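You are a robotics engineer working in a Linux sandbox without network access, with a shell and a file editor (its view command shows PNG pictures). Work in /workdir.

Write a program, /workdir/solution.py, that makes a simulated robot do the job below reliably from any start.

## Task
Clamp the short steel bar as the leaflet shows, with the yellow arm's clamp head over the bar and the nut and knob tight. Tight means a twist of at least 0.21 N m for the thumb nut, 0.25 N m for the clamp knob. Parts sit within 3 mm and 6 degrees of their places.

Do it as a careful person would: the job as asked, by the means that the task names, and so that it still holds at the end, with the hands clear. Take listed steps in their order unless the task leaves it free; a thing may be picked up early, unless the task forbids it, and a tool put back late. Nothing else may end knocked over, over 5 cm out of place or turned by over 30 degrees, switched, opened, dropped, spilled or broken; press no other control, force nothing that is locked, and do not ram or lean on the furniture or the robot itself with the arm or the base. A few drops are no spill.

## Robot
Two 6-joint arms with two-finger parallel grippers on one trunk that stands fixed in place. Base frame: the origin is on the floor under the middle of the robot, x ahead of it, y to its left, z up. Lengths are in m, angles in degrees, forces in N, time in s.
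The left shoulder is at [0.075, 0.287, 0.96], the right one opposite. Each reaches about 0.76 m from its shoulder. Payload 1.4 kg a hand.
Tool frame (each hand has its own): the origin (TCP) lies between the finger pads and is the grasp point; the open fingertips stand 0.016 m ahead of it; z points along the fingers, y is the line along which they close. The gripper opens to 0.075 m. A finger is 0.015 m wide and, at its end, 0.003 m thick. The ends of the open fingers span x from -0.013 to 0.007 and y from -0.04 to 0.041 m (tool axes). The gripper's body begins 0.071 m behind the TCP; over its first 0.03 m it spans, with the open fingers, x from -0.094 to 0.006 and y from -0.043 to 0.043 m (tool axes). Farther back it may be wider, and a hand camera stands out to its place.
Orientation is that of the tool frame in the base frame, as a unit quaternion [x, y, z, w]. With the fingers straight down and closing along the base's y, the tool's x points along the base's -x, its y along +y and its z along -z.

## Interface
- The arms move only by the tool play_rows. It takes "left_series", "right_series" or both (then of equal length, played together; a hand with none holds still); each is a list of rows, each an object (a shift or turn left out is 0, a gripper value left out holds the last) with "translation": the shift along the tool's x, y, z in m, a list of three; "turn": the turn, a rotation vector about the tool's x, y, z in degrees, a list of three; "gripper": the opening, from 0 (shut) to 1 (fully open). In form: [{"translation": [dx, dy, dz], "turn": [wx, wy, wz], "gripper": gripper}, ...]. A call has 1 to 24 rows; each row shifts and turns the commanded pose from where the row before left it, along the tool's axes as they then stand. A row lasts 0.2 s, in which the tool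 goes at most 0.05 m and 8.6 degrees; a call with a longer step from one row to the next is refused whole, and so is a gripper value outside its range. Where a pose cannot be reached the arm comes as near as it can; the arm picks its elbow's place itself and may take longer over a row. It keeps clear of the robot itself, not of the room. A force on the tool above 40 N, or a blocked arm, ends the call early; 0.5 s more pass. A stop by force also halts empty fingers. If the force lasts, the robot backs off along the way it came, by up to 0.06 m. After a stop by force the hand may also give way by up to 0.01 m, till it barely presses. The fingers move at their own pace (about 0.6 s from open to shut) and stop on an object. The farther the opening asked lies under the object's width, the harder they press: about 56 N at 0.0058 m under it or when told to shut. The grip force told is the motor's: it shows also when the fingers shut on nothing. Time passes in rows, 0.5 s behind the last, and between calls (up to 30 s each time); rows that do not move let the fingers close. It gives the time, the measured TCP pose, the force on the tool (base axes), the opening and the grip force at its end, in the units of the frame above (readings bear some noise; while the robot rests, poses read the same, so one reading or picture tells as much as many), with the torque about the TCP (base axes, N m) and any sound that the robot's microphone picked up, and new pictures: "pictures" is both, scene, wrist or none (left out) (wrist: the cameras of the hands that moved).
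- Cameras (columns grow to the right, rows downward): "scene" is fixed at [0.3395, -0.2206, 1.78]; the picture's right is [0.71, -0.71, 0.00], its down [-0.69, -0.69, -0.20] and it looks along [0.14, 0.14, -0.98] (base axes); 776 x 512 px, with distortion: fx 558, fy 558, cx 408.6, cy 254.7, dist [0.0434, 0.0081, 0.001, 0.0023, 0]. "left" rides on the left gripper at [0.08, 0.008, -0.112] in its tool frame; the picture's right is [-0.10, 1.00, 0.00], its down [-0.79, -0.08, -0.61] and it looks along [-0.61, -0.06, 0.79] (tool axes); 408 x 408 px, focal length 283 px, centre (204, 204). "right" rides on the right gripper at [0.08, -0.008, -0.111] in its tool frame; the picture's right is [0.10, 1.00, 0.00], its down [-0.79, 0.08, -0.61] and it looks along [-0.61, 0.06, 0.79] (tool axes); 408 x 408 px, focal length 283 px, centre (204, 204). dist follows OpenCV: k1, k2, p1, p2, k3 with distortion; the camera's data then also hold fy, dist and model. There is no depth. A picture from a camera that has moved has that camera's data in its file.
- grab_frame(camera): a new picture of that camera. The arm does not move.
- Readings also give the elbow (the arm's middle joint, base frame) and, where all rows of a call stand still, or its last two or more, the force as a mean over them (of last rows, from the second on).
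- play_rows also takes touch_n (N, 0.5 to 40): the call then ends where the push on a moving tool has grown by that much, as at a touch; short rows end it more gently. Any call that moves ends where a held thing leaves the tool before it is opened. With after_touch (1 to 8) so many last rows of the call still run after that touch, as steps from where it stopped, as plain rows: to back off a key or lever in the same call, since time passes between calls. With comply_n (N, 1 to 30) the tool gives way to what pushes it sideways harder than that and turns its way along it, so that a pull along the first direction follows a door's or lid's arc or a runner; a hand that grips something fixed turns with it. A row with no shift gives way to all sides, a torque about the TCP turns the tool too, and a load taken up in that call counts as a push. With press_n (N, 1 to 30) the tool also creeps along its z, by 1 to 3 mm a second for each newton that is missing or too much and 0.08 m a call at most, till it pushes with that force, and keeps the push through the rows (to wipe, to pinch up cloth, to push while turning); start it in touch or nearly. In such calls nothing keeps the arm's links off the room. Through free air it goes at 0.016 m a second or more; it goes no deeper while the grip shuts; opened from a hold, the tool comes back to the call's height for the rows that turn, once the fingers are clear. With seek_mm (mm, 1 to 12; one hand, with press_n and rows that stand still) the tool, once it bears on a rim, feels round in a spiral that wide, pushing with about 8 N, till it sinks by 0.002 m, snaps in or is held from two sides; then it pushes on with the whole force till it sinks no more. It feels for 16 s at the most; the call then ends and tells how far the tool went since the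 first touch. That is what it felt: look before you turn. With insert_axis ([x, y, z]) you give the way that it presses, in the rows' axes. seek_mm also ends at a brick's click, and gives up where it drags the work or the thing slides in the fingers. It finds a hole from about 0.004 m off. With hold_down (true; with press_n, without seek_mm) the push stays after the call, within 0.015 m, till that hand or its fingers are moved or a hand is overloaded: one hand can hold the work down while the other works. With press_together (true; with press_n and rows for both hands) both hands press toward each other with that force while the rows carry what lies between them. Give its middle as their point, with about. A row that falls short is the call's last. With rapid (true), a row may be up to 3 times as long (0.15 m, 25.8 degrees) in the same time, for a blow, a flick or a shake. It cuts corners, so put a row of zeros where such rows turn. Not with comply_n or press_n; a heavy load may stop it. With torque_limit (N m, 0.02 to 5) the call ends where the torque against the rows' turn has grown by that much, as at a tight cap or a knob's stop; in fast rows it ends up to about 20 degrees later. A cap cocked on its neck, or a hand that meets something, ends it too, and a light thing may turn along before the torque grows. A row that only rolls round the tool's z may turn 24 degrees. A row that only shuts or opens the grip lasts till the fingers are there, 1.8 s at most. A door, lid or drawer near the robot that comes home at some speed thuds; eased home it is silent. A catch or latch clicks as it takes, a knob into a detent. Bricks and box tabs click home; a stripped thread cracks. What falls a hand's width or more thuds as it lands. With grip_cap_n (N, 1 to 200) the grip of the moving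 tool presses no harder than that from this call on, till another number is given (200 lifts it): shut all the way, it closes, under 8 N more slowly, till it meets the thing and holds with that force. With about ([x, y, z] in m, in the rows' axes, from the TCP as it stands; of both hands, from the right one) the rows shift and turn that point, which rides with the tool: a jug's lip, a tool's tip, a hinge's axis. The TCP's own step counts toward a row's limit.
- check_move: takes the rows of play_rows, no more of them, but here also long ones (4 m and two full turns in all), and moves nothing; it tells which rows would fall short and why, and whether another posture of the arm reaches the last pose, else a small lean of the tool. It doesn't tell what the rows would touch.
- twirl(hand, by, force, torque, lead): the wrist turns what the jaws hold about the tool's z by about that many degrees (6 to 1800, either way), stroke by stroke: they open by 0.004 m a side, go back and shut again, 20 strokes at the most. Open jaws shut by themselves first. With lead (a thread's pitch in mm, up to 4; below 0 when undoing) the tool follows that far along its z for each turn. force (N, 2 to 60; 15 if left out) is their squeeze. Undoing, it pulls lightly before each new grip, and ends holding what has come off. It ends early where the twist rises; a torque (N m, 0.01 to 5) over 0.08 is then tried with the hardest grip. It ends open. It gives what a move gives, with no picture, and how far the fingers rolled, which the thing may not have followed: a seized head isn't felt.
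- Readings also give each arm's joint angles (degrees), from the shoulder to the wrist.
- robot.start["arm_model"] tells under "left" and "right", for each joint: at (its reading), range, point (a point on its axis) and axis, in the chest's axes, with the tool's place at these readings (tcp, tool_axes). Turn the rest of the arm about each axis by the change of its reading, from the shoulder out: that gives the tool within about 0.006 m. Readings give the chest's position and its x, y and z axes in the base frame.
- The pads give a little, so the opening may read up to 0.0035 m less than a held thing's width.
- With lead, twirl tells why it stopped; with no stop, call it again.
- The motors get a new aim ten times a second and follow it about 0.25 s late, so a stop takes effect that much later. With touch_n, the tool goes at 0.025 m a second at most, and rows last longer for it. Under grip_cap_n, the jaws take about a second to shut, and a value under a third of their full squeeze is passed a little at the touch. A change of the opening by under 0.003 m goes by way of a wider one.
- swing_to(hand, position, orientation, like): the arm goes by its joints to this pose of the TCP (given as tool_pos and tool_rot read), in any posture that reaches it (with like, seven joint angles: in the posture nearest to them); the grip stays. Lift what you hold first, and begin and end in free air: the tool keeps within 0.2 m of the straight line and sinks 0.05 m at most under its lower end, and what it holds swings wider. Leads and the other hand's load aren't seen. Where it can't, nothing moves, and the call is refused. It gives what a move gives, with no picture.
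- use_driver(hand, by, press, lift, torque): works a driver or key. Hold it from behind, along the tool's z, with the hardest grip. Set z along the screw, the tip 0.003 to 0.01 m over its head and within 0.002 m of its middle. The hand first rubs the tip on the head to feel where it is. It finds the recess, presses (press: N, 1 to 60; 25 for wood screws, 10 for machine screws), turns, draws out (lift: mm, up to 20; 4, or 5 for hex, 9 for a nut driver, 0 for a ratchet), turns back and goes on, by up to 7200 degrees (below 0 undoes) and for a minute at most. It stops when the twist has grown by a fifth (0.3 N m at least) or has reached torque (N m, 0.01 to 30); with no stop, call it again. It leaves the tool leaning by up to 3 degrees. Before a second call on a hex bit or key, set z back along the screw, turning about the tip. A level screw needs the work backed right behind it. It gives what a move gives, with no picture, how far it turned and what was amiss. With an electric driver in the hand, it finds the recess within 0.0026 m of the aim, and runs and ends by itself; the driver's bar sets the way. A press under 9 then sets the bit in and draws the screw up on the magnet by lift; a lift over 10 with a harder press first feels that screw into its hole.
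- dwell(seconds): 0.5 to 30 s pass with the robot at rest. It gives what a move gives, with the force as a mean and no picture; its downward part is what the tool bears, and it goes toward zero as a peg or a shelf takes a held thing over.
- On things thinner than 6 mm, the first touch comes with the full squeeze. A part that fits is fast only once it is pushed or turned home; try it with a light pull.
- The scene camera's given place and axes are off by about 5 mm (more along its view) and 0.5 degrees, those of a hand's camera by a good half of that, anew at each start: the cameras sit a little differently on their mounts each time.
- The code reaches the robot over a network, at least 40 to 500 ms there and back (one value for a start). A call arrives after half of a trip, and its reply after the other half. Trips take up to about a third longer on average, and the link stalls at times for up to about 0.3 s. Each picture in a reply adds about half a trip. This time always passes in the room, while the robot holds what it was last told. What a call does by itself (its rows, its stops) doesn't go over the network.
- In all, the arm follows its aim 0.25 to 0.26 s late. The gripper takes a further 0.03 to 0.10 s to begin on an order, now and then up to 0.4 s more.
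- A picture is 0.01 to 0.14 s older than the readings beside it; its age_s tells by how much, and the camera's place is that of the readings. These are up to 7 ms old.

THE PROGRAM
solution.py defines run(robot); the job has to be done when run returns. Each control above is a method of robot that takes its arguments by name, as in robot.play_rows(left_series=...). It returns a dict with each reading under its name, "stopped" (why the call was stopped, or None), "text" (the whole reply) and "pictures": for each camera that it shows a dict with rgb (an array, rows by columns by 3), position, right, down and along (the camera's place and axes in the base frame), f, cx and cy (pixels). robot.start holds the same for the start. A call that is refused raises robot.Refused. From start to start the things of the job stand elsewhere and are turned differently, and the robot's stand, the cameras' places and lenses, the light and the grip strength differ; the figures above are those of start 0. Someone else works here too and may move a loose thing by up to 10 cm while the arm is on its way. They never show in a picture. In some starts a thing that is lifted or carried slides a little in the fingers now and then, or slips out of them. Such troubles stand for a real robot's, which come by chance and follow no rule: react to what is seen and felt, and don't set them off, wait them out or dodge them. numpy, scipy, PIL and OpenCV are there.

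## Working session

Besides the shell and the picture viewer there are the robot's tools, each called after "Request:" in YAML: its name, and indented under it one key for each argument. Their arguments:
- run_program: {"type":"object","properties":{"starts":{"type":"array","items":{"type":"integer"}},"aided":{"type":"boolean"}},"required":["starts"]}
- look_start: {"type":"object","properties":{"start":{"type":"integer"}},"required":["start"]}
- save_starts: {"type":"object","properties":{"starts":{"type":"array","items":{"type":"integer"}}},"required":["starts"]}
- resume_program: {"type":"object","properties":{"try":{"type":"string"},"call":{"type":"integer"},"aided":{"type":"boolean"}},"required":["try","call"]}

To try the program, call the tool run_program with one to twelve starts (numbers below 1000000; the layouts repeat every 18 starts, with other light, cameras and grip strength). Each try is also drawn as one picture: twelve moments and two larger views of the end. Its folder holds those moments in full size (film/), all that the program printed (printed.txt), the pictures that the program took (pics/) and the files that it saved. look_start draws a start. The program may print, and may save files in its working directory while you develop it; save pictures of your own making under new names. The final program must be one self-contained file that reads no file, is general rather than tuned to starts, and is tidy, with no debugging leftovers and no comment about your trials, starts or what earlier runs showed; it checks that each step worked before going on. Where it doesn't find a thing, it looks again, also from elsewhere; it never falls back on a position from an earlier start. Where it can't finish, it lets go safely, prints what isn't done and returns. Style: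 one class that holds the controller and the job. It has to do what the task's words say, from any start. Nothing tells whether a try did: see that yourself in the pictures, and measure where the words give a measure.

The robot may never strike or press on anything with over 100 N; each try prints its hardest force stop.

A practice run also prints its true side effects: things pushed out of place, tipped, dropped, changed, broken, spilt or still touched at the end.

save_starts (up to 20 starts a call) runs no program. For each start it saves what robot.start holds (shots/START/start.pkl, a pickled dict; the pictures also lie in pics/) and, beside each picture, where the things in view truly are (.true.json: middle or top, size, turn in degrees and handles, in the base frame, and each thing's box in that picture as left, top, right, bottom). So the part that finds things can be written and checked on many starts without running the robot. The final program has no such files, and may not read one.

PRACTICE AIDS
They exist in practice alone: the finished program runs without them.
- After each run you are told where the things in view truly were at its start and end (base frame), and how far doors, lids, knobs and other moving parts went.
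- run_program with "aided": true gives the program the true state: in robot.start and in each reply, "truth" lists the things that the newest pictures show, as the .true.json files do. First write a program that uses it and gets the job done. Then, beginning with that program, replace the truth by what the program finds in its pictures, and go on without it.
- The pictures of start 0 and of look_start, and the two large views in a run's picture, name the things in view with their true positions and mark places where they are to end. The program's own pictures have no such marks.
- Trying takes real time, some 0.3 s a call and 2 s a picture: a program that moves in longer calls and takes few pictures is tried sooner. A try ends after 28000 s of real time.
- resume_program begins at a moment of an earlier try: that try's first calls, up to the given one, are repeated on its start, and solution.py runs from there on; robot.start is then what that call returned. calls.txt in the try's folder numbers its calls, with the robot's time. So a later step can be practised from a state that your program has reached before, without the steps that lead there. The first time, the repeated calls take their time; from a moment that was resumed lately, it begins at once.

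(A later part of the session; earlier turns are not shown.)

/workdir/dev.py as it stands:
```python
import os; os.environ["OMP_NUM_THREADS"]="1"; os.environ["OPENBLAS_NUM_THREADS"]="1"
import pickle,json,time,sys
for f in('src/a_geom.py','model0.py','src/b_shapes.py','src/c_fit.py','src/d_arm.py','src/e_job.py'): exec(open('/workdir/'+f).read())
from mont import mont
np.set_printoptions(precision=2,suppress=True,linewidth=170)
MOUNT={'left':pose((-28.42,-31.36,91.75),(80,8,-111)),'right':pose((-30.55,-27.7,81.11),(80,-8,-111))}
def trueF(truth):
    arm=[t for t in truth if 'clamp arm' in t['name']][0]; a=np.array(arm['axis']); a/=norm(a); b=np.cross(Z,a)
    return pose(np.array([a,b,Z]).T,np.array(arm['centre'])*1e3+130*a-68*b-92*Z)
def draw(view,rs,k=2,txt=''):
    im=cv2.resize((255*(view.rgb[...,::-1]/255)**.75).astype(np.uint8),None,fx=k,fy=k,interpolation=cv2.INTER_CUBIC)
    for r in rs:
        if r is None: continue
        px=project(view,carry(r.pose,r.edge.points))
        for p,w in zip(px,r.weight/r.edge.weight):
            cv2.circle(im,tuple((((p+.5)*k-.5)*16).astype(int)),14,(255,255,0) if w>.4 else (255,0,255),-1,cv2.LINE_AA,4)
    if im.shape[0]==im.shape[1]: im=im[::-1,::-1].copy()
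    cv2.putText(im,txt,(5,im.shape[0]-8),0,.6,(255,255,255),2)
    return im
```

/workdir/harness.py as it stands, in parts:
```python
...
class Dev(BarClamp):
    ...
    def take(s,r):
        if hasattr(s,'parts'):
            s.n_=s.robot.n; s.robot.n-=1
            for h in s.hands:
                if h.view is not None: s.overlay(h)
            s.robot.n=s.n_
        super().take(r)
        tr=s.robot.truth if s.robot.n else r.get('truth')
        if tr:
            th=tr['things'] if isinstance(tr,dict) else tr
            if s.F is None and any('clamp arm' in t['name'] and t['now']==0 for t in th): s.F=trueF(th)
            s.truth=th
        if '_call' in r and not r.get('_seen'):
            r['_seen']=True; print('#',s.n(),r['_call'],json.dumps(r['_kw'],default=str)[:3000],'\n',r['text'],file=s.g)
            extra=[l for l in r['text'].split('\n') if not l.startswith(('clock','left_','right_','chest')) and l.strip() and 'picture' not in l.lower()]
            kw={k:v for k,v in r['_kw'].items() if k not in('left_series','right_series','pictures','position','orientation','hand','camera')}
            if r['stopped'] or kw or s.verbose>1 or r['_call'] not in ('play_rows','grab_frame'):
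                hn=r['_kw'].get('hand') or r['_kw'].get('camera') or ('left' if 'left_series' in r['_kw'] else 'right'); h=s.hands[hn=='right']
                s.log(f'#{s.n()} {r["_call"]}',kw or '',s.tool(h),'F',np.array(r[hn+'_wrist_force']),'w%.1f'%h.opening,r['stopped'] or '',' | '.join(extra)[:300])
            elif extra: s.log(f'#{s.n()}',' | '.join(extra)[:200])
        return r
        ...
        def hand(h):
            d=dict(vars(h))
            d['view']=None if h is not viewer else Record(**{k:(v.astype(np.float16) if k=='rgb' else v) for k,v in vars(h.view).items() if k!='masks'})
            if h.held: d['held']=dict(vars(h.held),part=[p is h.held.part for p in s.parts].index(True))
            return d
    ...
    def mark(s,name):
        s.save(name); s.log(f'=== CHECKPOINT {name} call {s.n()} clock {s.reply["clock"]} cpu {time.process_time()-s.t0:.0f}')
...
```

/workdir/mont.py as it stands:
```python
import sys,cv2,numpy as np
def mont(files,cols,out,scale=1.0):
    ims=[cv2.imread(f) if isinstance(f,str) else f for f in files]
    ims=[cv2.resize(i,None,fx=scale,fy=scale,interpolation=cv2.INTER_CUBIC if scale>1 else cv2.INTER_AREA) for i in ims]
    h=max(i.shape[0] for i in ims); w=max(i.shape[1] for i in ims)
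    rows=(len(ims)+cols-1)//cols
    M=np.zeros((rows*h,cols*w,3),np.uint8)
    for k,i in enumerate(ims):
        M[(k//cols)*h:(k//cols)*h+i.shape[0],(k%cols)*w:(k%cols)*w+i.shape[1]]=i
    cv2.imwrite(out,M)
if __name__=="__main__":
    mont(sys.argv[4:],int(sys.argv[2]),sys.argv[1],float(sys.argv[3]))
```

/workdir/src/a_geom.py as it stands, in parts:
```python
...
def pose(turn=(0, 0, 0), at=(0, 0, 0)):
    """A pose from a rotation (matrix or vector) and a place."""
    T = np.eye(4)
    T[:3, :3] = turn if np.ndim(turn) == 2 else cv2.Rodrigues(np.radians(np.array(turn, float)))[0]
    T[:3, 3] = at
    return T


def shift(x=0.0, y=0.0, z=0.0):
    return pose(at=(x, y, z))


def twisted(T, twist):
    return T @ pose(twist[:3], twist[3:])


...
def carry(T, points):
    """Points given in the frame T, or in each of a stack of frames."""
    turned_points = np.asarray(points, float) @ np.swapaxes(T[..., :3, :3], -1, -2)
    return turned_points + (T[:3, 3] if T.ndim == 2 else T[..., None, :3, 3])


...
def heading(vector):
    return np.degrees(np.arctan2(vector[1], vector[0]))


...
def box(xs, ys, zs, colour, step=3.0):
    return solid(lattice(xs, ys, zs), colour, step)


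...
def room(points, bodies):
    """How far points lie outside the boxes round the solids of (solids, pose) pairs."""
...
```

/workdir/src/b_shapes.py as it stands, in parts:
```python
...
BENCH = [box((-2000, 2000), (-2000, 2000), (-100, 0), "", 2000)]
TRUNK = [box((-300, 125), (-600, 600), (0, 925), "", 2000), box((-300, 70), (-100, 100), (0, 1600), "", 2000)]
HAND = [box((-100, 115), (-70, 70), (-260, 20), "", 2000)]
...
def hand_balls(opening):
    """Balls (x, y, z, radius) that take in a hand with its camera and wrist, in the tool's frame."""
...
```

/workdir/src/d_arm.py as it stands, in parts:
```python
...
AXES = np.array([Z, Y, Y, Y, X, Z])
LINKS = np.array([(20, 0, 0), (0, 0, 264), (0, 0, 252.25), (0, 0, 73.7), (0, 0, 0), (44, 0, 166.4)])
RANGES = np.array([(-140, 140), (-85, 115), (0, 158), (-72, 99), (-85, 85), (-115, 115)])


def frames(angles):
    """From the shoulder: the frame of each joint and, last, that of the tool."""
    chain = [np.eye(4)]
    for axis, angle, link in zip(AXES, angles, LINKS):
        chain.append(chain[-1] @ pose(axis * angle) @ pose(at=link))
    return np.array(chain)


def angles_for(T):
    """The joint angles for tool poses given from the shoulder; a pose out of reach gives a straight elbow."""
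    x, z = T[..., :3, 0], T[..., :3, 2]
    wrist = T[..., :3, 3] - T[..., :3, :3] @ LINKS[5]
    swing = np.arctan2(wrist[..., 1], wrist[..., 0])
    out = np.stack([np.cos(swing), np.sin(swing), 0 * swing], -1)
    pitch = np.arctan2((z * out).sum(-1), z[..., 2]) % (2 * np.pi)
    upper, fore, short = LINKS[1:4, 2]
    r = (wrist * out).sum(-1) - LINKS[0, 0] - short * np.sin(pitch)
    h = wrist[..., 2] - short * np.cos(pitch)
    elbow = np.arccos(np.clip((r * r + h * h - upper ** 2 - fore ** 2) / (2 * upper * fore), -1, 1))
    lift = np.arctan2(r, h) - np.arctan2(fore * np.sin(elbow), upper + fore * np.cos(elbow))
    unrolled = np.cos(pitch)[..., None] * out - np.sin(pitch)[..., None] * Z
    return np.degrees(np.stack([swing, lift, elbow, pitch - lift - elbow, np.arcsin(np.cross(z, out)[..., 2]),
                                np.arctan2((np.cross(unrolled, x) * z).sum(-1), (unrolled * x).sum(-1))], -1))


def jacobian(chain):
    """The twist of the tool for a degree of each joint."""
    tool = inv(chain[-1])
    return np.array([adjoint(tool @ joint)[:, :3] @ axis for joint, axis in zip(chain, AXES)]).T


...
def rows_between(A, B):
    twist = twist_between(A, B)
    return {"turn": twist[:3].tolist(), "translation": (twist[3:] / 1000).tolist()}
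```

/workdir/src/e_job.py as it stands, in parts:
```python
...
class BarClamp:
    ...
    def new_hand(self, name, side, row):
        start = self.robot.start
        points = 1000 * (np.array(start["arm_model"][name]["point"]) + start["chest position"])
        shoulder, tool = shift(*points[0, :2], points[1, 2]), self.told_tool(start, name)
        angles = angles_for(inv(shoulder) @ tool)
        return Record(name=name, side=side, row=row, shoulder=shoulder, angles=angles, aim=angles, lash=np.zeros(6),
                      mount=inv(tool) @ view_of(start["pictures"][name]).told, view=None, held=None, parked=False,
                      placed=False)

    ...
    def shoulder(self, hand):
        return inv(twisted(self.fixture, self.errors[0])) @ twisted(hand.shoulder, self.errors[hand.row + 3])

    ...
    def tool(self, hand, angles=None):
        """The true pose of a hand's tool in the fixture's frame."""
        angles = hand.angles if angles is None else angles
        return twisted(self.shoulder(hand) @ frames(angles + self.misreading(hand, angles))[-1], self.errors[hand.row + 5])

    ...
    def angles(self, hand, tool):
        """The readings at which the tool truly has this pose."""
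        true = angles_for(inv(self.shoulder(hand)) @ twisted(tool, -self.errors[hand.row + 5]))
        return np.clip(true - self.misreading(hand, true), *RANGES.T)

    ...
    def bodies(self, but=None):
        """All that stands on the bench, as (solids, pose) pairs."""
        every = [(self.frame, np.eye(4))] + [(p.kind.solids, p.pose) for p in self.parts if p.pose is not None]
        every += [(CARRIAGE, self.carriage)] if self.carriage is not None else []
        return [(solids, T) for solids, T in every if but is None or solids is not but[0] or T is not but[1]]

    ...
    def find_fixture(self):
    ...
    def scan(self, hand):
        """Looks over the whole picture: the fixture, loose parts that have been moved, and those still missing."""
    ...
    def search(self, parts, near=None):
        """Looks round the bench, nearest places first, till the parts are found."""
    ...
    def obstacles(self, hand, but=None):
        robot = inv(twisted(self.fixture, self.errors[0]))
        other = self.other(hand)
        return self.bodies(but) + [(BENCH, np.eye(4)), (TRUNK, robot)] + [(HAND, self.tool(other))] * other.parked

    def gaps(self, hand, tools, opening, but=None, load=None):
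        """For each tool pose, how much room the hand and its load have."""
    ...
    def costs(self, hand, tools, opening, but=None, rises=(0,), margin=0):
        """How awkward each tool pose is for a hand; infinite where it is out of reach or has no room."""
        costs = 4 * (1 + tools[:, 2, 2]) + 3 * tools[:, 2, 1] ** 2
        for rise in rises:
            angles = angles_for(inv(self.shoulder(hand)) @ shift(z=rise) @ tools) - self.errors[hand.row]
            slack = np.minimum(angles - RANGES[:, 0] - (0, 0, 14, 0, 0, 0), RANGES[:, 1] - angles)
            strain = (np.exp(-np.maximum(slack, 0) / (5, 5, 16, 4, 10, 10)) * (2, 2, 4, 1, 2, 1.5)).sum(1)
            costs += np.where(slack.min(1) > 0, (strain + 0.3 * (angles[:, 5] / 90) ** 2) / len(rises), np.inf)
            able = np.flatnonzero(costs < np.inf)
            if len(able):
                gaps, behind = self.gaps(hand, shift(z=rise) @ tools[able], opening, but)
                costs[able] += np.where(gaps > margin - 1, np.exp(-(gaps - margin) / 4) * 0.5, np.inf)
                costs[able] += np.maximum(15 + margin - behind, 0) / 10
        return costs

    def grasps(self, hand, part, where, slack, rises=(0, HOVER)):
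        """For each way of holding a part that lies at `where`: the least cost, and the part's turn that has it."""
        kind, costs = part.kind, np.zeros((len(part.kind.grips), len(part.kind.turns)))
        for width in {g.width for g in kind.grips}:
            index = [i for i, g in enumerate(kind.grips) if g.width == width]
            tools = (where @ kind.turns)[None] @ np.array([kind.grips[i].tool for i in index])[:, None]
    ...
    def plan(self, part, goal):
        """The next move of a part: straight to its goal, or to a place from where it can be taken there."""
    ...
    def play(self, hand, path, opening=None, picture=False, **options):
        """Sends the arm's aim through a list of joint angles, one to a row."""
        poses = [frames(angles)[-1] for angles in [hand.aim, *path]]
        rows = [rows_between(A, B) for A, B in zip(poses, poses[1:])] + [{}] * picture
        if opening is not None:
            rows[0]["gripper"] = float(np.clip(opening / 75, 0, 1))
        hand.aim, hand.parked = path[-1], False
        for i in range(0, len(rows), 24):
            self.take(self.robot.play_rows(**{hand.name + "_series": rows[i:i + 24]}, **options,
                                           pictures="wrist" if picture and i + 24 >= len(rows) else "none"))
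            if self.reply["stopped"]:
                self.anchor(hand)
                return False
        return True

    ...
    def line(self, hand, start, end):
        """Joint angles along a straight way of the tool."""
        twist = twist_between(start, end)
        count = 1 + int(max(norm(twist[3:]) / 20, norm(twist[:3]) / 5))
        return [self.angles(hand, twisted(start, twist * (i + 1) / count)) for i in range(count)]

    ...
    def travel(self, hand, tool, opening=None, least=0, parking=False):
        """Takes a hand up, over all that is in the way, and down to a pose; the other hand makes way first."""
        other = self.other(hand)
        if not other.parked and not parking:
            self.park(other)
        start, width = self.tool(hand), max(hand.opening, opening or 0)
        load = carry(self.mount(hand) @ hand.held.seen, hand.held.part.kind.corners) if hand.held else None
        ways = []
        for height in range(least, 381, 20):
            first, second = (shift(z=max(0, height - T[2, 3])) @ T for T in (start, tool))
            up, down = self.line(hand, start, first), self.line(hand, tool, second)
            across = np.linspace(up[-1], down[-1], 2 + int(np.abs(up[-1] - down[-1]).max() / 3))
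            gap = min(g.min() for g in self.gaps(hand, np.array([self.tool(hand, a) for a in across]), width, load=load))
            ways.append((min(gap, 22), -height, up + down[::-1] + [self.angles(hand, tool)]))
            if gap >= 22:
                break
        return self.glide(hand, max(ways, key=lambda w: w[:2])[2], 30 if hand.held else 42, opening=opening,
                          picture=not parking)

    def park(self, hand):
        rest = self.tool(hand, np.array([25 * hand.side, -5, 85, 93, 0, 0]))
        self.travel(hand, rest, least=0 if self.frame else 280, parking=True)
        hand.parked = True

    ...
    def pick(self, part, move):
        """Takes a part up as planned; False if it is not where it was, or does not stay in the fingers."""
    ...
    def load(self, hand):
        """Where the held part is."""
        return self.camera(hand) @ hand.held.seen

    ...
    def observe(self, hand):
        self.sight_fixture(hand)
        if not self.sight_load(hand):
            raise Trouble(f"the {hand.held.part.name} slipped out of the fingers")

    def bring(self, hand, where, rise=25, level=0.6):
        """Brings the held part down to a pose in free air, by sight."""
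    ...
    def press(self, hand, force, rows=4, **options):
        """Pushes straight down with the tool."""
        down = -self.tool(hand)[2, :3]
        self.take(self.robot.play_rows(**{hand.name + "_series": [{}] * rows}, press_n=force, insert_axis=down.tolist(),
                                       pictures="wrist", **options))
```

```bash
cd /workdir; d=$(ls -d runs/* | tail -1); echo $d; cat $d/out.txt | cut -c1-330 | head -20; grep -A22 '^# 7 ' $d/replies.txt | cut -c1-400
```

```text
runs/014_start0
>plan vee block <0.0 38.0 12.0 y0 t0> @4
<plan move(right lean30 w45 cost2.3 to<0.0 38.0 12.0 y180 t0> direct) 0.1s
>pick vee block move(right lean30 w45 cost2.3 to<0.0 38.0 12.0 y180 t0> direct) @4
  #5 play_rows  <-374.7 -46.0 94.2 y-62 t31> F [1.2 1.8 0.3] w66.9  right hand out of reach, approached as far as the arm can: row 16 (row 16: the arm would meet the robot's body; short by 0.019 m and 0.0 degrees) | right joints allow a turn about the tool's z of: [120.0, -10.0]
 travel @5 right <-375.3 -47.5 69.2 y-62 t30> True
  sight_fixture False @5 0.0s
   = vee block <-379.8 -42.9 0.0 y28 t0> sh0.59 cov0.92 sc0.00 true [-376.1  -42.3   15. ] y28 t0 err [-3.7 -0.6 -0.2]
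 #6 play_rows  <-375.9 -44.3 90.5 y-62 t31> F [-0.4  0.9  0.9] w66.9  right hand out of reach, approached as far as the arm can: row 3 (row 3: the arm would meet the robot's body; short by 0.005 m and 0.0 degrees) | right joints allow a turn about the tool's z of: [120.0, 0.0]
  #7 play_rows  <-375.9 -44.5 90.3 y-62 t31> F [ 0.7 -0.3  2.5] w66.9  right hand out of reach, approached as far as the arm can: row 1 (row 1: the arm would meet the robot's body; short by 0.024 m and 2.0 degrees) | right joints allow a turn about the tool's z of: [120.0, 0.0]
  #8 play_rows  <-375.7 -45.1 89.3 y-62 t31> F [-0.5  0.3  1.7] w66.9  right hand out of reach, approached as far as the arm can: row 1 (row 1: the arm would meet the robot's body; short by 0.004 m and 1.0 degrees) | right joints allow a turn about the tool's z of: [120.0, 0.0]
  #9 play_rows  <-375.7 -45.1 89.2 y-62 t31> F [1.  0.2 2.2] w66.9  right hand out of reach, approached as far as the arm can: row 1 (row 1: the arm would meet the robot's body; short by 0.025 m and 3.0 degrees) | right joints allow a turn about the tool's z of: [120.0, 0.0]
  #10 play_rows  <-375.7 -45.2 89.1 y-62 t31> F [ 0.8 -0.2  2.4] w66.9  right hand out of reach, approached as far as the arm can: row 1 (row 1: the arm would meet the robot's body; short by 0.012 m and 2.0 degrees) | right joints allow a turn about the tool's z of: [120.0, 0.0]
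  #11 play_rows  <-375.7 -45.3 89.0 y-62 t31> F [ 0.4 -0.1  2.2] w66.9  right hand out of reach, approached as far as the arm can: row 1 (row 1: the arm would meet the robot's body; short by 0.006 m and 1.0 degrees) | right joints allow a turn about the tool's z of: [120.0, 0.0]
  #12 play_rows  <-375.9 -45.1 89.0 y-62 t31> F [-0.4 -0.6  2.9] w66.9  right hand out of reach, approached as far as the arm can: row 1 (row 1: the arm would meet the robot's body; short by 0.007 m and 1.0 degrees) | right joints allow a turn about the tool's z of: [120.0, 0.0]
  #13 play_rows  <-375.8 -45.2 88.9 y-62 t31> F [ 0.  -0.8  2.4] w66.9  right hand out of reach, approached as far as the arm can: row 1 (row 1: the arm would meet the robot's body; short by 0.008 m and 1.0 degrees) | right joints allow a turn about the tool's z of: [120.0, 0.0]
  #14 play_rows  <-375.8 -45.5 88.8 y-62 t31> F [-0.1 -0.8  1.6] w66.9  right hand out of reach, approached as far as the arm can: row 1 (row 1: the arm would meet the robot's body; short by 0.005 m and 1.0 degrees) | right joints allow a turn about the tool's z of: [120.0, 0.0]
 settle False @14 [ 1.5  2.  50.6]
 sight_fixture False @15 0.0s
   = vee block <-380.2 -43.0 0.0 y28 t0> sh0.60 cov0.96 sc0.00 true [-376.1  -42.3   15. ] y28 t0 err [-4.2 -0.7 -0.2]
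 #16 play_rows  <-382.9 -26.7 110.3 y-62 t35> F [-0.1  0.3  2.6] w66.9  right joints allow a turn about the tool's z of: [120.0, -60.0]
# 7 play_rows {"right_series": [{"turn": [-0.18976349055281658, 2.4207445601134236, 0.023146380235449657], "translation": [0.021430338374411804, 0.00279815436472464, 0.01164989154072964]}, {"turn": [-0.002085762157264355, -1.3516622285595257, -0.08490474435417765], "translation": [-0.009396081991523943, -0.0017896268737820514, -0.003481649036778606]}, {"turn": [-0.00035629122530232303, 0.540699331
 clock: 22.5
left_tool_pos: [0.2693, 0.3972, 1.0203]
left_tool_rot: [-0.213, 0.976, 0.014, 0.052]
left_wrist_force: [1.3, 0.1, -2.3]
left_moment: [0.03, -0.02, -0.06]
left_width: 0.0749
left_grip_force: 0.0
left_joint angles: [-24.6, -4.4, 0.0, 98.9, 79.3, 90.3, 0.0]
left_elbow: [0.0603, 0.299, 1.2251]
right_tool_pos: [0.2261, 0.1798, 0.8375]
right_tool_rot: [-0.571, 0.769, 0.163, 0.238]
right_wrist_force: [0.7, -0.3, 2.5]
right_moment: [-0.04, 0.0, 0.04]
right_width: 0.0669
right_grip_force: 0.1
right_joint angles: [71.1, 38.1, 0.0, 90.4, 18.0, 90.0, -2.0]
right_elbow: [0.1201, -0.128, 1.1661]
right hand out of reach, approached as far as the arm can: row 1 (row 1: the arm would meet the robot's body; short by 0.024 m and 2.0 degrees)
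right joints allow a turn about the tool's z of: [120.0, 0.0]
chest position: [0.0001, -0.0001, 0.9601]
chest axes: [[1.0, 0.0, 0.0], [0.0, 1.0, 0.0], [0.0, 0.0, 1.0]]
# 8 play_rows {"right_series": [{"turn": [0.006190170350172526, 0.7855713009765248, 0.05171395383226247], "translation": [0.0054654277669076235, 0.001035348549445862, 0.0019436243107035125]}, {"turn": [-0.0019835518057871007, -1.3516555907855747, -0.08491854451148023], "translation": [-0.009396947358527882, -0.0017904542915008186, -0.0034818686007752147]}, {"turn": [-0.0003970423504736257, 0.54069
```

```bash
cd /workdir; cat > cfg.py <<'E'
def job(s):
    rng=np.random.default_rng(0); log=[]
    for h in s.hands:
        s.park(h)
    for k in range(700):
        h=s.hands[k%2]
        while 1:
            x,y=rng.uniform(130,330),rng.uniform(-450,450)
            sw=heading(np.array([x,y])-h.shoulder[:2,3])
            T=pose(Z*(sw+rng.uniform(-100,100)),(x,y,745))@pose(Y*(180-rng.uniform(-25,50)))
            qs=[angles_for(inv(h.shoulder)@shift(z=z)@T) for z in(0,120,250)]
            if all(((q>RANGES[:,0]+(0,0,10,0,0,0))&(q<RANGES[:,1])).all() for q in qs): break
        A=h.shoulder@frames(h.aim)[-1]; B=shift(z=250)@T
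        r=s.robot.check_move(**{h.name+'_series':[rows_between(A,B),rows_between(B,T)]})
        log.append((h.name,T,r['text']))
    pickle.dump(log,open('chk.pkl','wb'))
E
```

```text
(no output)
```

Request:
run_program:
  starts: [0]
  aided: true

```text
start 0: the program ran to its end; ended at 118 s after 702 calls; force stops 0; side effects: none; picture: runs/015_start0/film.png
truly, at the start (base frame, m): vee block middle [0.281, 0.017, 0.755], turned 48.0 degrees; vee block middle [0.231, 0.169, 0.755], turned -17.0 degrees; end stop middle [0.43, 0.236, 0.753], turned -115.0 degrees; short steel bar middle [0.361, 0.113, 0.76], turned -45.0 degrees; index pin middle [0.636, -0.177, 0.767], turned -45.0 degrees; small ram middle [0.679, -0.219, 0.776], turned -45.0 degrees; thumb nut middle [0.588, -0.274, 0.748], turned -10.0 degrees; clamp knob middle [0.67, -0.344, 0.754], turned -77.0 degrees; small clamp arm middle [0.483, 0.073, 0.832], slid to 0.0 (shut 0.0, open 0.164)
truly, at the end (base frame, m): vee block middle [0.281, 0.017, 0.755], turned 48.0 degrees; vee block middle [0.231, 0.169, 0.755], turned -17.0 degrees; end stop middle [0.43, 0.236, 0.753], turned -115.0 degrees; short steel bar middle [0.361, 0.113, 0.76], turned -45.0 degrees; index pin middle [0.636, -0.177, 0.767], turned -45.0 degrees; small ram middle [0.679, -0.219, 0.776], turned -45.0 degrees; thumb nut middle [0.588, -0.274, 0.748], turned -10.0 degrees; clamp knob middle [0.67, -0.344, 0.754], turned -77.0 degrees; shaft collar middle [0.155, 0.488, 0.748], turned -45.0 degrees; flat parts box right back ear middle [0.043, 0.549, 0.741], turned to 0.0 degrees (shut 90.0, open 0.0); flat parts box right lid wing middle [0.093, 0.613, 0.741], turned to 0.0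 degrees (shut 90.0, open 0.0); flat parts box right side middle [-0.015, 0.492, 0.741], turned to 0.0 degrees (shut 90.0, open 0.0); small clamp arm middle [0.483, 0.073, 0.832], slid to 0.0 (shut 0.0, open 0.164); leaflet middle [0.236, 0.78, 0.873], turned -45.0 degrees
truly, parts that move: small clamp arm slides from 0 (shut) to 164 (open) mm: 0 at the start, 0 to 0 on the way, 0 at the end; flat parts box right back ear turns from 90 (shut) to 0 (open) degrees: 0 at the start, 0 to 0 on the way, 0 at the end; flat parts box right lid wing turns from 90 (shut) to 0 (open) degrees: 0 at the start, 0 to 0 on the way, 0 at the end; flat parts box right side turns from 90 (shut) to 0 (open) degrees: 0 at the start, 0 to 0 on the way, 0 at the end
```

```bash
cd /workdir; d=$(ls -d runs/* | tail -1); python3 - <<E
import pickle,re,collections
L=pickle.load(open('$d/chk.pkl','rb'))
c=collections.Counter(re.sub(r'-?[\d.]+','#',t) for _,_,t in L)
for k,n in c.most_common(12): print(n,k[:420])
E
```

```text
281 every row is in reach
112 left hand would fall short: row # (row #: the arm would meet the robot's body; short by # m and # degrees; no clear posture reaches the last pose from here; it does with the tool turned by [#, #, #] degrees about the base axes)
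97 right hand would fall short: row # (row #: the arm would meet the robot's body; short by # m and # degrees; no clear posture reaches the last pose from here)
93 right hand would fall short: row # (row #: the arm would meet the robot's body; short by # m and # degrees; no clear posture reaches the last pose from here; it does with the tool turned by [#, #, #] degrees about the base axes)
90 left hand would fall short: row # (row #: the arm would meet the robot's body; short by # m and # degrees; no clear posture reaches the last pose from here)
9 right hand would fall short: row # (row #: the arm would meet the robot's body; short by # m and # degrees; another posture of the arm reaches the last pose)
8 left hand would fall short: row # (row #: the arm would meet the robot's body; short by # m and # degrees; another posture of the arm reaches the last pose)
3 left hand would fall short: row #, # (row #: joint # at its end (# is at the shoulder); short by # m and # degrees; no clear posture reaches the last pose from here)
3 right hand would fall short: row #, # (row #: joint # at its end (# is at the shoulder); short by # m and # degrees; no clear posture reaches the last pose from here)
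2 right hand would fall short: row # (row #: the arm would meet the other arm; short by # m and # degrees; no clear posture reaches the last pose from here)
1 right hand would fall short: row #, # (row #: the arm would meet the other arm; short by # m and # degrees; no clear posture reaches the last pose from here)
1 left hand would fall short: row #, # (row #: joint # at its end (# is at the shoulder); short by # m and # degrees; no clear posture reaches the last pose from here; it does with the tool turned by [#, #, #] degrees about the base axes)
```

```bash
cd /workdir; cat > t3.py <<'E'
from dev import *
import re
L=pickle.load(open('runs/015_start0/chk.pkl','rb'))
B=[];Fr=[]
for n,T,t in L:
    if t.startswith('every'): Fr+=[shift(z=z)@T for z in(0,40,80,120,160)]
    m=re.match(r".*row 2 \(row 2: the arm would meet the robot's body; short by ([\d.]+) m and ([\d.]+)",t)
    if m and float(m[2])<1: B.append(shift(z=1000*float(m[1]))@T)
B=np.array(B);Fr=np.array(Fr); print(len(B),len(Fr)); pickle.dump((B,Fr),open('guard.pkl','wb'))
b=hand_balls(75)
def gap(T): g=room(carry(T,b[:,:3]),[(TRUNK,np.eye(4))])-b[:,3]; return g.min(1),g.argmin(1)
g,i=gap(B); print('boundary',np.percentile(g,[0,5,25,50,75,95,100])); print('free',np.percentile(gap(Fr)[0],[0,1,5,25]))
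for k in np.argsort(-g)[::14]: print('%.0f'%g[k],b[i[k]],B[k][:3,3],'x',B[k][:3,0],'z',B[k][:3,2])
E
python3 t3.py
```

```text
409 1405
boundary [-103.88  -69.98  -35.01  -14.38    4.98   25.15   40.  ]
free [-70.11 -10.2   19.    40.  ]
40 [ -44.    0. -110.   50.] [ 197.56 -287.96  908.  ] x [-0.96 -0.27  0.01] z [-0.01 -0.   -1.  ]
28 [-82.  -49.5 -68.   24. ] [280.61  11.72 814.  ] x [0.84 0.52 0.14] z [ 0.12  0.08 -0.99]
24 [ -6.   49.5 -68.   24. ] [ 223.96 -156.7   822.  ] x [-0.03 -0.78 -0.62] z [ 0.02  0.62 -0.78]
19 [  3. -45. -40.  13.] [178.02 427.22 878.  ] x [-0.78  0.58  0.25] z [-0.2   0.15 -0.97]
15 [  88.    0. -120.   36.] [230.74 228.1  771.  ] x [-0.49 -0.85 -0.19] z [ 0.09  0.16 -0.98]
11 [ -6.   49.5 -68.   24. ] [214.27 105.36 841.  ] x [-0.14 -0.83 -0.54] z [ 0.09  0.53 -0.84]
8 [-44.   49.5 -68.   24. ] [207.76  26.87 846.  ] x [ 0.11 -0.91 -0.4 ] z [-0.05  0.4  -0.92]
6 [-33. -45. -40.  13.] [182.77 116.54 875.  ] x [ 0.41  0.67 -0.62] z [-0.32 -0.53 -0.79]
2 [ -6.   49.5 -68.   24. ] [ 195.  -152.6  875. ] x [-0.35 -0.9  -0.25] z [ 0.09  0.24 -0.97]
1 [-33. -45. -40.  13.] [188.4  122.07 875.  ] x [ 0.32  0.91 -0.24] z [-0.08 -0.23 -0.97]
-2 [  88.    0. -120.   36.] [245.46  14.44 837.  ] x [-0.44  0.6  -0.66] z [ 0.39 -0.54 -0.75]
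-5 [  3.  45. -40.  13.] [ 163.75 -195.3   884.  ] x [-0.71 -0.7   0.09] z [-0.07 -0.06 -1.  ]
-7 [  88.    0. -120.   36.] [215.87 232.42 821.  ] x [-0.58 -0.8  -0.16] z [ 0.09  0.13 -0.99]
-11 [  3.  45. -40.  13.] [ 139.92 -123.43  879.  ] x [-0.92 -0.35  0.16] z [-0.15 -0.06 -0.99]
-12 [-82.  -49.5 -68.   24. ] [ 226.25 -359.93  854.  ] x [0.41 0.83 0.38] z [ 0.17  0.34 -0.93]
-16 [  3. -45. -40.  13.] [169.25 -71.88 873.  ] x [-0.11  0.91 -0.39] z [ 0.05 -0.39 -0.92]
-19 [  3.  45. -40.  13.] [164.61 -55.55 874.  ] x [-0.1  -0.99 -0.09] z [ 0.01  0.09 -1.  ]
-23 [  88.    0. -120.   36.] [202.31 -98.27 847.  ] x [-0.72  0.63 -0.28] z [ 0.21 -0.18 -0.96]
-24 [  88.    0. -120.   36.] [ 216.06 -400.46  751.  ] x [-0.95 -0.31  0.03] z [-0.03 -0.01 -1.  ]
-28 [  3. -45. -40.  13.] [151.97 112.45 874.  ] x [-0.14  0.92 -0.36] z [ 0.06 -0.36 -0.93]
-30 [  4.  43. -25.   9.] [147.89 -99.51 875.  ] x [-0.22 -0.94 -0.25] z [ 0.06  0.25 -0.97]
-33 [-10.   39.5   8.    3. ] [132.16 -89.47 875.  ] x [ 0.48 -0.49 -0.73] z [-0.51  0.52 -0.68]
-35 [  88.    0. -120.   36.] [214.51  46.95 753.  ] x [-0.99  0.1  -0.01] z [ 0.01 -0.   -1.  ]
-39 [-82.   49.5 -68.   24. ] [208.84 442.82 860.  ] x [ 0.61 -0.76  0.24] z [ 0.15 -0.18 -0.97]
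-42 [  88.    0. -120.   36.] [145.17  45.06 876.  ] x [-0.77 -0.62 -0.15] z [ 0.12  0.09 -0.99]
-49 [  88.    0. -120.   36.] [170.37 121.46 874.  ] x [-0.61 -0.48 -0.63] z [ 0.49  0.39 -0.78]
-57 [  88.    0. -120.   36.] [146.4 160.1 875. ] x [-0.65 -0.45 -0.62] z [ 0.51  0.35 -0.79]
-64 [  88.    0. -120.   36.] [229.11  42.73 812.  ] x [-0.84  0.22 -0.5 ] z [ 0.48 -0.12 -0.87]
-72 [  88.    0. -120.   36.] [ 194.99 -104.86  836.  ] x [-0.83 -0.15 -0.54] z [ 0.53  0.1  -0.84]
-97 [  88.    0. -120.   36.] [145.29 -52.2  876.  ] x [-0.75  0.25 -0.62] z [ 0.59 -0.19 -0.79]
```

```bash
cd /workdir; cat > t3.py <<'E'
from dev import *
B,Fr=pickle.load(open('guard.pkl','rb'))
ims=[]
for name,p in(('tcp',(0,0,0)),('body',(-44,0,-70)),('wrist',(-44,0,-166)),('cam',(80,0,-111))):
  for ax in(0,1):
    im=np.full((420,440,3),255,np.uint8)
    def xy(P): return (int((P[0]-50)*1.2),int((1080-P[2])*1.2)) if ax==0 else (int((P[0]-50)*1.2),int((P[1]+500)*.42))
    for x in range(50,400,50): cv2.line(im,(xy((x,0,0))[0],0),(xy((x,0,0))[0],420),(220,220,220)); cv2.putText(im,str(x),(xy((x,0,0))[0],415),0,.4,0)
    if ax==0:
        for z in range(750,1100,50): cv2.putText(im,str(z),xy((50,0,z)),0,.4,0); cv2.line(im,xy((50,0,z)),xy((450,0,z)),(220,220,220))
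    for T in Fr: cv2.circle(im,xy(carry(T,p)),1,(0,180,0),-1)
    for T in B: cv2.circle(im,xy(carry(T,p)),2,(0,0,255) if abs(T[2,3]-875)>3 else (255,0,0),-1)
    cv2.putText(im,name,(300,20),0,.6,0); ims.append(im)
mont(ims[::2]+ims[1::2],4,'v/a.png')
E
python3 t3.py
```

```text
(no output)
```

View /workdir/v/a.png

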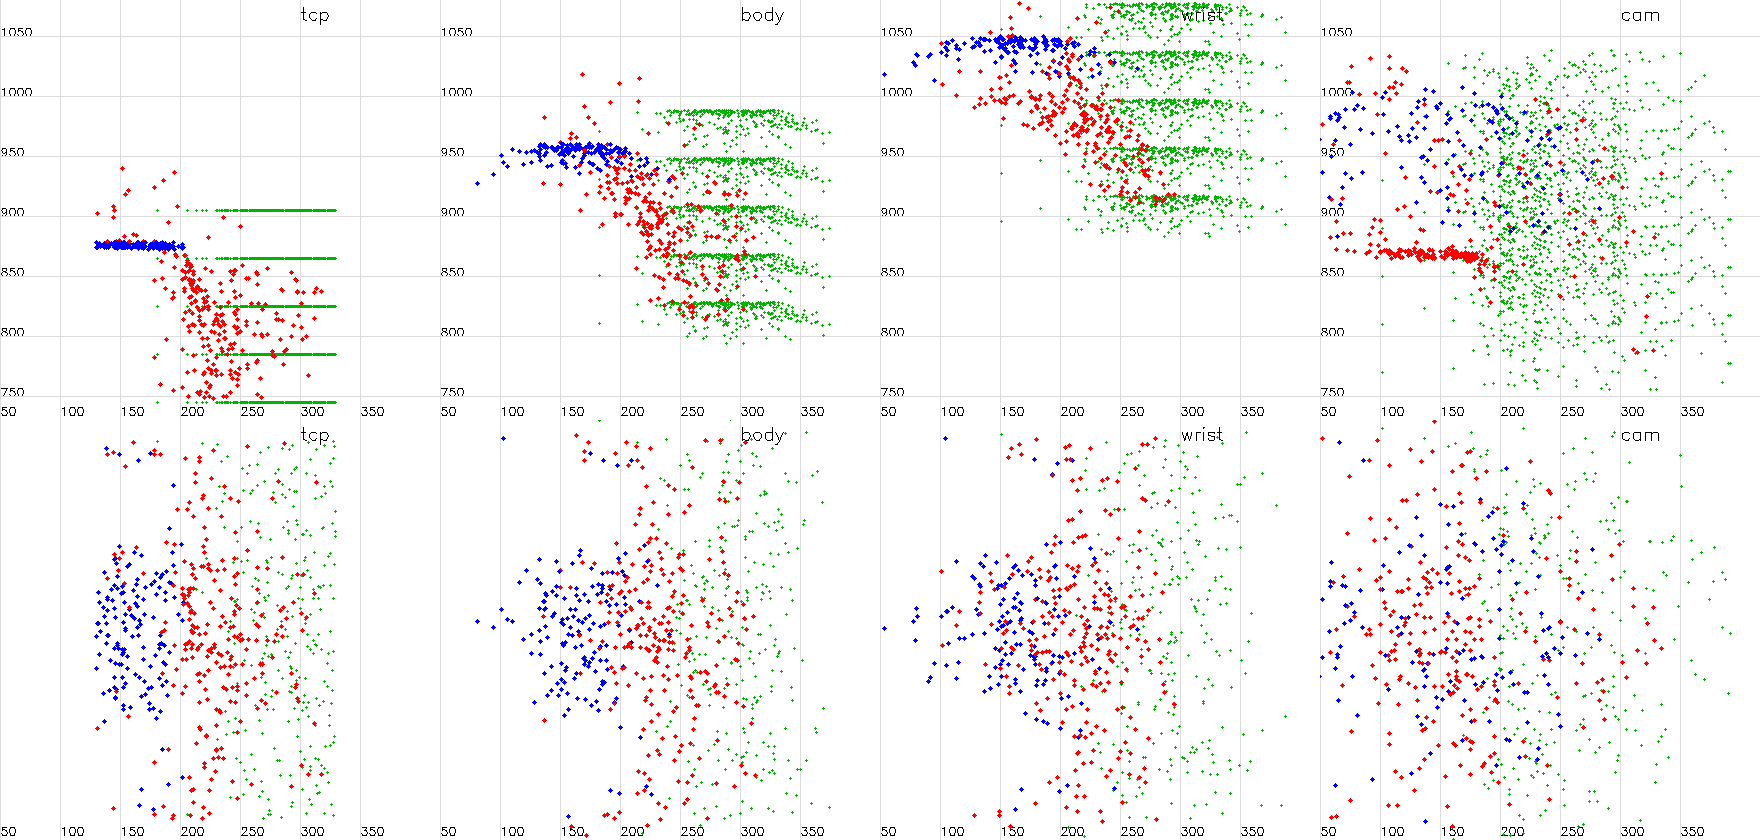

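```bash
cd /workdir; cat > t3.py <<'E'
from dev import *
B,Fr=pickle.load(open('guard.pkl','rb'))
def gap(T,a,zt,b):
    P=carry(T,b[:,:3]); dx,dz=P[...,0]-a,P[...,2]-zt
    g=np.hypot(np.maximum(dx,0),np.maximum(dz,0))+np.minimum(np.maximum(dx,dz),0)-b[:,3]; return g.min(1),g.argmin(1)
b=hand_balls(75)
r=least_squares(lambda p:gap(B,*p,b)[0],[170,850],loss='cauchy',f_scale=5); print(r.x); g,i=gap(B,*r.x,b)
print(np.percentile(g,[0,5,25,50,75,90,95,100]),np.percentile(gap(Fr,*r.x,b)[0],[0,1,2,5]))
b0=np.array([(0,0,0,25),(80,0,-111,18),(-44,30,-70,40),(-44,-30,-70,40),(-44,0,-130,45),(-44,0,-200,45),(40,0,-111,20)],float)
def f(p):
    b=p[2:].reshape(-1,4); return np.r_[gap(B,p[0],p[1],b)[0],np.minimum(gap(Fr,p[0],p[1],b)[0],0),.05*(p[2:]-b0.ravel())]
r=least_squares(f,np.r_[175,850,b0.ravel()],loss='cauchy',f_scale=4); b=r.x[2:].reshape(-1,4); print(r.x[:2],b); g,i=gap(B,*r.x[:2],b)
print(np.percentile(g,[0,5,25,50,75,90,95,100]),np.percentile(gap(Fr,*r.x[:2],b)[0],[0,1,2,5]),np.bincount(i))
for k in np.argsort(-g)[:40:3]: print('%.0f'%g[k],B[k][:3,3],'x',B[k][:3,0],'z',B[k][:3,2])
gf=gap(Fr,*r.x[:2],b)[0]
for k in np.argsort(gf)[:8]: print('F %.0f'%gf[k],Fr[k][:3,3],'x',Fr[k][:3,0],'z',Fr[k][:3,2])
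E
python3 t3.py
```

```text
[161.7  857.44]
[-26.52 -23.35 -18.56  -0.22   1.66   3.42   6.34  75.56] [-106.81  -24.73  -17.76   -5.21]
[189.37 864.1 ] [[  -5.05   -0.07   -6.44   18.95]
 [  90.25    4.46  -98.78  -10.99]
 [ -49.06    7.64  -62.95   30.43]
 [ -62.57  -20.91  -70.72   21.81]
 [ -45.76   -4.64 -132.04   37.88]
 [ -44.     -0.   -200.     45.  ]
 [  41.51   -1.61 -116.77    6.  ]]
[-27.73  -4.6   -1.44   0.13   1.89   6.78  14.48  64.32] [-76.31  -7.18  -0.28  11.53] [246 127  16  16   0   0   4]
64 [ 151.96 -183.37  940.  ] x [-0.57 -0.79 -0.21] z [ 0.13  0.17 -0.98]
53 [250.27 218.06 891.  ] x [-0.81  0.45 -0.38] z [ 0.34 -0.19 -0.92]
45 [157.39 205.2  921.  ] x [-0.9   0.42 -0.09] z [ 0.08 -0.04 -1.  ]
32 [ 144.52 -422.73  908.  ] x [-0.77  0.63 -0.09] z [ 0.07 -0.06 -1.  ]
26 [ 223.56 -290.05  882.  ] x [-0.93 -0.32 -0.17] z [ 0.16  0.05 -0.99]
19 [190.52 283.98 895.  ] x [-0.9  -0.42 -0.1 ] z [ 0.09  0.04 -0.99]
16 [ 223.96 -156.7   822.  ] x [-0.03 -0.78 -0.62] z [ 0.02  0.62 -0.78]
14 [ 221.78 -215.19  829.  ] x [-0.61  0.63 -0.48] z [ 0.33 -0.35 -0.88]
13 [233.89 195.83 817.  ] x [-0.29  0.76 -0.59] z [ 0.21 -0.55 -0.81]
12 [264.81 -65.39 811.  ] x [ 0.45 -0.88  0.15] z [ 0.07 -0.13 -0.99]
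11 [222.62 165.84 833.  ] x [-0.3   0.77 -0.56] z [ 0.21 -0.52 -0.83]
9 [307.23 344.15 767.  ] x [-0.83 -0.3  -0.47] z [ 0.44  0.16 -0.88]
8 [ 153.79 -110.79  883.  ] x [-0.38 -0.83 -0.41] z [ 0.17  0.37 -0.91]
7 [317.78 344.16 837.  ] x [-0.74 -0.1  -0.66] z [ 0.65  0.09 -0.75]
F -76 [ 230.97 -441.23  745.  ] x [-0.69 -0.21 -0.69] z [ 0.66  0.2  -0.72]
F -59 [ 230.97 -441.23  785.  ] x [-0.69 -0.21 -0.69] z [ 0.66  0.2  -0.72]
F -48 [ 181.37 -449.7   745.  ] x [-0.04  0.99  0.1 ] z [-0.   0.1 -1. ]
F -45 [ 234.37 -400.85  745.  ] x [-0.82 -0.47 -0.33] z [ 0.29  0.17 -0.94]
F -37 [ 181.37 -449.7   785.  ] x [-0.04  0.99  0.1 ] z [-0.   0.1 -1. ]
F -27 [ 181.37 -449.7   825.  ] x [-0.04  0.99  0.1 ] z [-0.   0.1 -1. ]
F -23 [ 266.73 -423.71  745.  ] x [-0.95 -0.19 -0.26] z [ 0.26  0.05 -0.97]
F -19 [ 230.97 -441.23  825.  ] x [-0.69 -0.21 -0.69] z [ 0.66  0.2  -0.72]
```

```bash
cd /workdir; python3 - <<'E'
s=open('/workdir/src/d_arm.py').read()
a=s.index("def frames(angles):"); b=s.index("def angles_for")
s=s[:a]+'''def frames(angles):
    """From the shoulder: the frame of each joint and, last, that of the tool; also for a stack of postures."""
    turn = np.radians(np.asarray(angles, float).T)[..., None, None]
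    chain = [np.broadcast_to(np.eye(4), turn.shape[1:-2] + (4, 4))]
    for spin, link, angle in zip(SPINS, REACHES, turn):
        chain.append(chain[-1] @ (np.eye(4) + np.sin(angle) * spin + (1 - np.cos(angle)) * (spin @ spin)) @ link)
    return np.array(chain)


'''+s[b:]
s=s.replace('''RANGES = np.array''','''SPINS = [np.pad(np.cross(np.eye(3), axis), (0, 1)) for axis in AXES]
REACHES = [pose(at=link) for link in LINKS]
RANGES = np.array''')
s=s.replace('''def jacobian(chain):''','''def off_body(tools):
    """How far tool poses, as the robot reads them, are from those that it refuses for meeting its own body."""
    balls = np.array([(-5, 0, -6, 38), (-50, 15, -66, 49), (-50, -15, -66, 49), (-46, 0, -132, 57), (88, 0, -104, 17)])
    return (room(carry(tools, balls[:, :3]), [(TRUNK, np.eye(4))]) - balls[:, 3]).min(-1)


def jacobian(chain):''')
open('/workdir/src/d_arm.py','w').write(s)
s=open('/workdir/src/b_shapes.py').read()
a=s.index("TRUNK = "); b=s.index("HAND = ")
s=s[:a]+'''TRUNK = [box((-300, x), ys, (0, z), "", 2000)
         for x, ys, z in ((170, (-385, 385), 845), (125, (240, 360), 1010), (125, (-360, -240), 1010))]
'''+s[b:]
open('/workdir/src/b_shapes.py','w').write(s)
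s=open('/workdir/src/e_job.py').read()
s=s.replace('''        robot = inv(twisted(self.fixture, self.errors[0]))
        other = self.other(hand)
        return self.bodies(but) + [(BENCH, np.eye(4)), (TRUNK, robot)] + [(HAND, self.tool(other))] * other.parked
''','''        other = self.other(hand)
        return self.bodies(but) + [(BENCH, np.eye(4))] + [(HAND, self.tool(other))] * other.parked
''')
s=s.replace('''                costs[able] += np.maximum(15 + margin - behind, 0) / 10
        return costs
''','''                costs[able] += np.maximum(15 + margin - behind, 0) / 10
                body = off_body(hand.shoulder @ frames(angles[able])[-1])
                costs[able] += np.where(body > -6, 5 * np.exp(-body / 8), np.inf)
        for shunned in hand.shunned:
            apart = (tools - shunned)[:, :3] / (0.5, 0.5, 0.5, 40)
            costs += 6 * np.exp(-(apart ** 2).sum((1, 2)))
        return costs
''')
s=s.replace("placed=False)","placed=False, shunned=[])")
s=s.replace('''            if self.reply["stopped"]:
''','''            if self.reply["stopped"] or "out of reach" in self.reply["text"]:
''')
s=s.replace('''            gap = min(g.min() for g in self.gaps(hand, np.array([self.tool(hand, a) for a in across]), width, load=load))
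''','''            gaps = self.gaps(hand, np.array([self.tool(hand, angles) for angles in across]), width, load=load)
            gap = np.min([*gaps, off_body(hand.shoulder @ frames(across)[-1])])
''')
open('/workdir/src/e_job.py','w').write(s)
s=open('/workdir/harness.py').read()
s=s.replace("if not l.startswith(('clock',","if 'joints allow' not in l and not l.startswith(('clock',")
open('/workdir/harness.py','w').write(s)
E
cat > t3.py <<'E'
from dev import *
B,Fr=pickle.load(open('guard.pkl','rb'))
print(np.percentile(off_body(B),[0,5,25,50,75,90,95,98,100]),np.percentile(off_body(Fr),[0,1,2,5]))
q=np.array([10,20,70,60,5,30.]); print(angles_for(frames(q)[-1]),angles_for(frames(np.array([q,q+5]))[-1]))
E
python3 t3.py
cat > cfg.py <<'E'
def job(s):
    s.find_fixture()
    for h in s.hands:
        if h.view: s.scan(h)
    s.search(s.parts); s.mark('found')
    p=s.parts[1]; m=s.plan(p,shift(0,38,12)); h=m.hand
    if s.pick(p,m):
        s.mark('picked')
        s.bring(h,shift(z=8)@m.target); s.mark('over')
        s.press(h,8,seek_mm=3); s.observe(h)
E
```

```text
[-29.85 -10.98  -3.03  -0.48   2.86   7.77  13.28  18.42  33.  ] [-13.36  -0.21   3.41  11.55]
[10. 20. 70. 60.  5. 30.] [[10. 20. 70. 60.  5. 30.]
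 [15. 25. 75. 65. 10. 35.]]
```

Request:
run_program:
  starts: [0]
  aided: true

```text
start 0: the program ran to its end; ended at 55 s after 28 calls; force stops 0; side effects: cl vee0 is still touched; picture: runs/016_start0/film.png
truly, at the start (base frame, m): vee block middle [0.281, 0.017, 0.755], turned 48.0 degrees; vee block middle [0.231, 0.169, 0.755], turned -17.0 degrees; end stop middle [0.43, 0.236, 0.753], turned -115.0 degrees; short steel bar middle [0.361, 0.113, 0.76], turned -45.0 degrees; index pin middle [0.636, -0.177, 0.767], turned -45.0 degrees; small ram middle [0.679, -0.219, 0.776], turned -45.0 degrees; thumb nut middle [0.588, -0.274, 0.748], turned -10.0 degrees; clamp knob middle [0.67, -0.344, 0.754], turned -77.0 degrees; small clamp arm middle [0.483, 0.073, 0.832], slid to 0.0 (shut 0.0, open 0.164)
truly, at the end (base frame, m): vee block middle [0.549, -0.044, 0.781], turned -45.0 degrees; vee block middle [0.231, 0.169, 0.755], turned -17.0 degrees; end stop middle [0.43, 0.236, 0.753], turned -115.0 degrees; short steel bar middle [0.361, 0.113, 0.76], turned -45.0 degrees; index pin middle [0.636, -0.177, 0.767], turned -45.0 degrees; small ram middle [0.679, -0.219, 0.776], turned -45.0 degrees; thumb nut middle [0.588, -0.274, 0.748], turned -10.0 degrees; clamp knob middle [0.67, -0.344, 0.754], turned -77.0 degrees; small clamp arm middle [0.483, 0.073, 0.832], slid to 0.0 (shut 0.0, open 0.164); shaft collar middle [0.155, 0.488, 0.748], turned -45.0 degrees; leaflet middle [0.77, 0.179, 0.873], turned -41.0 degrees; flat parts box right back ear middle [0.043, 0.549, 0.741], turned to 0.0 degrees (shut 90.0, open 0.0); flat parts box right lid wing middle [0.093, 0.613, 0.741], turned to 0.0 degrees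 (shut 90.0, open 0.0); flat parts box right side middle [-0.015, 0.492, 0.741], turned to 0.0 degrees (shut 90.0, open 0.0); leaflet middle [0.236, 0.78, 0.873], turned -45.0 degrees
truly, parts that move: small clamp arm slides from 0 (shut) to 164 (open) mm: 0 at the start, 0 to 0 on the way, 0 at the end; flat parts box right back ear turns from 90 (shut) to 0 (open) degrees: 0 at the start, 0 to 0 on the way, 0 at the end; flat parts box right lid wing turns from 90 (shut) to 0 (open) degrees: 0 at the start, 0 to 0 on the way, 0 at the end; flat parts box right side turns from 90 (shut) to 0 (open) degrees: 0 at the start, 0 to 0 on the way, 0 at the end; flat parts box right front ear turns from 90 (shut) to 0 (open) degrees: -0 at the start, -0 to -0 on the way, -0 at the end
 line 108, in g
    try: r=f(s,*a,**k)
           ~^^^^^^^^^^
  File "<string>", line 583, in bring
  File "/workdir/harness.py", line 108, in g
    try: r=f(s,*a,**k)
           ~^^^^^^^^^^
  File "<string>", line 509, in settle
  File "<string>", line 436, in play
  File "/workdir/harness.py", line 9, in g
    try: r=f(**kw)
           ~^^^^^^
    return self._answer()
           ~~~~~~~~~~~~^^
Refused: row 1 steps farther than a row can; nothing moved
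```

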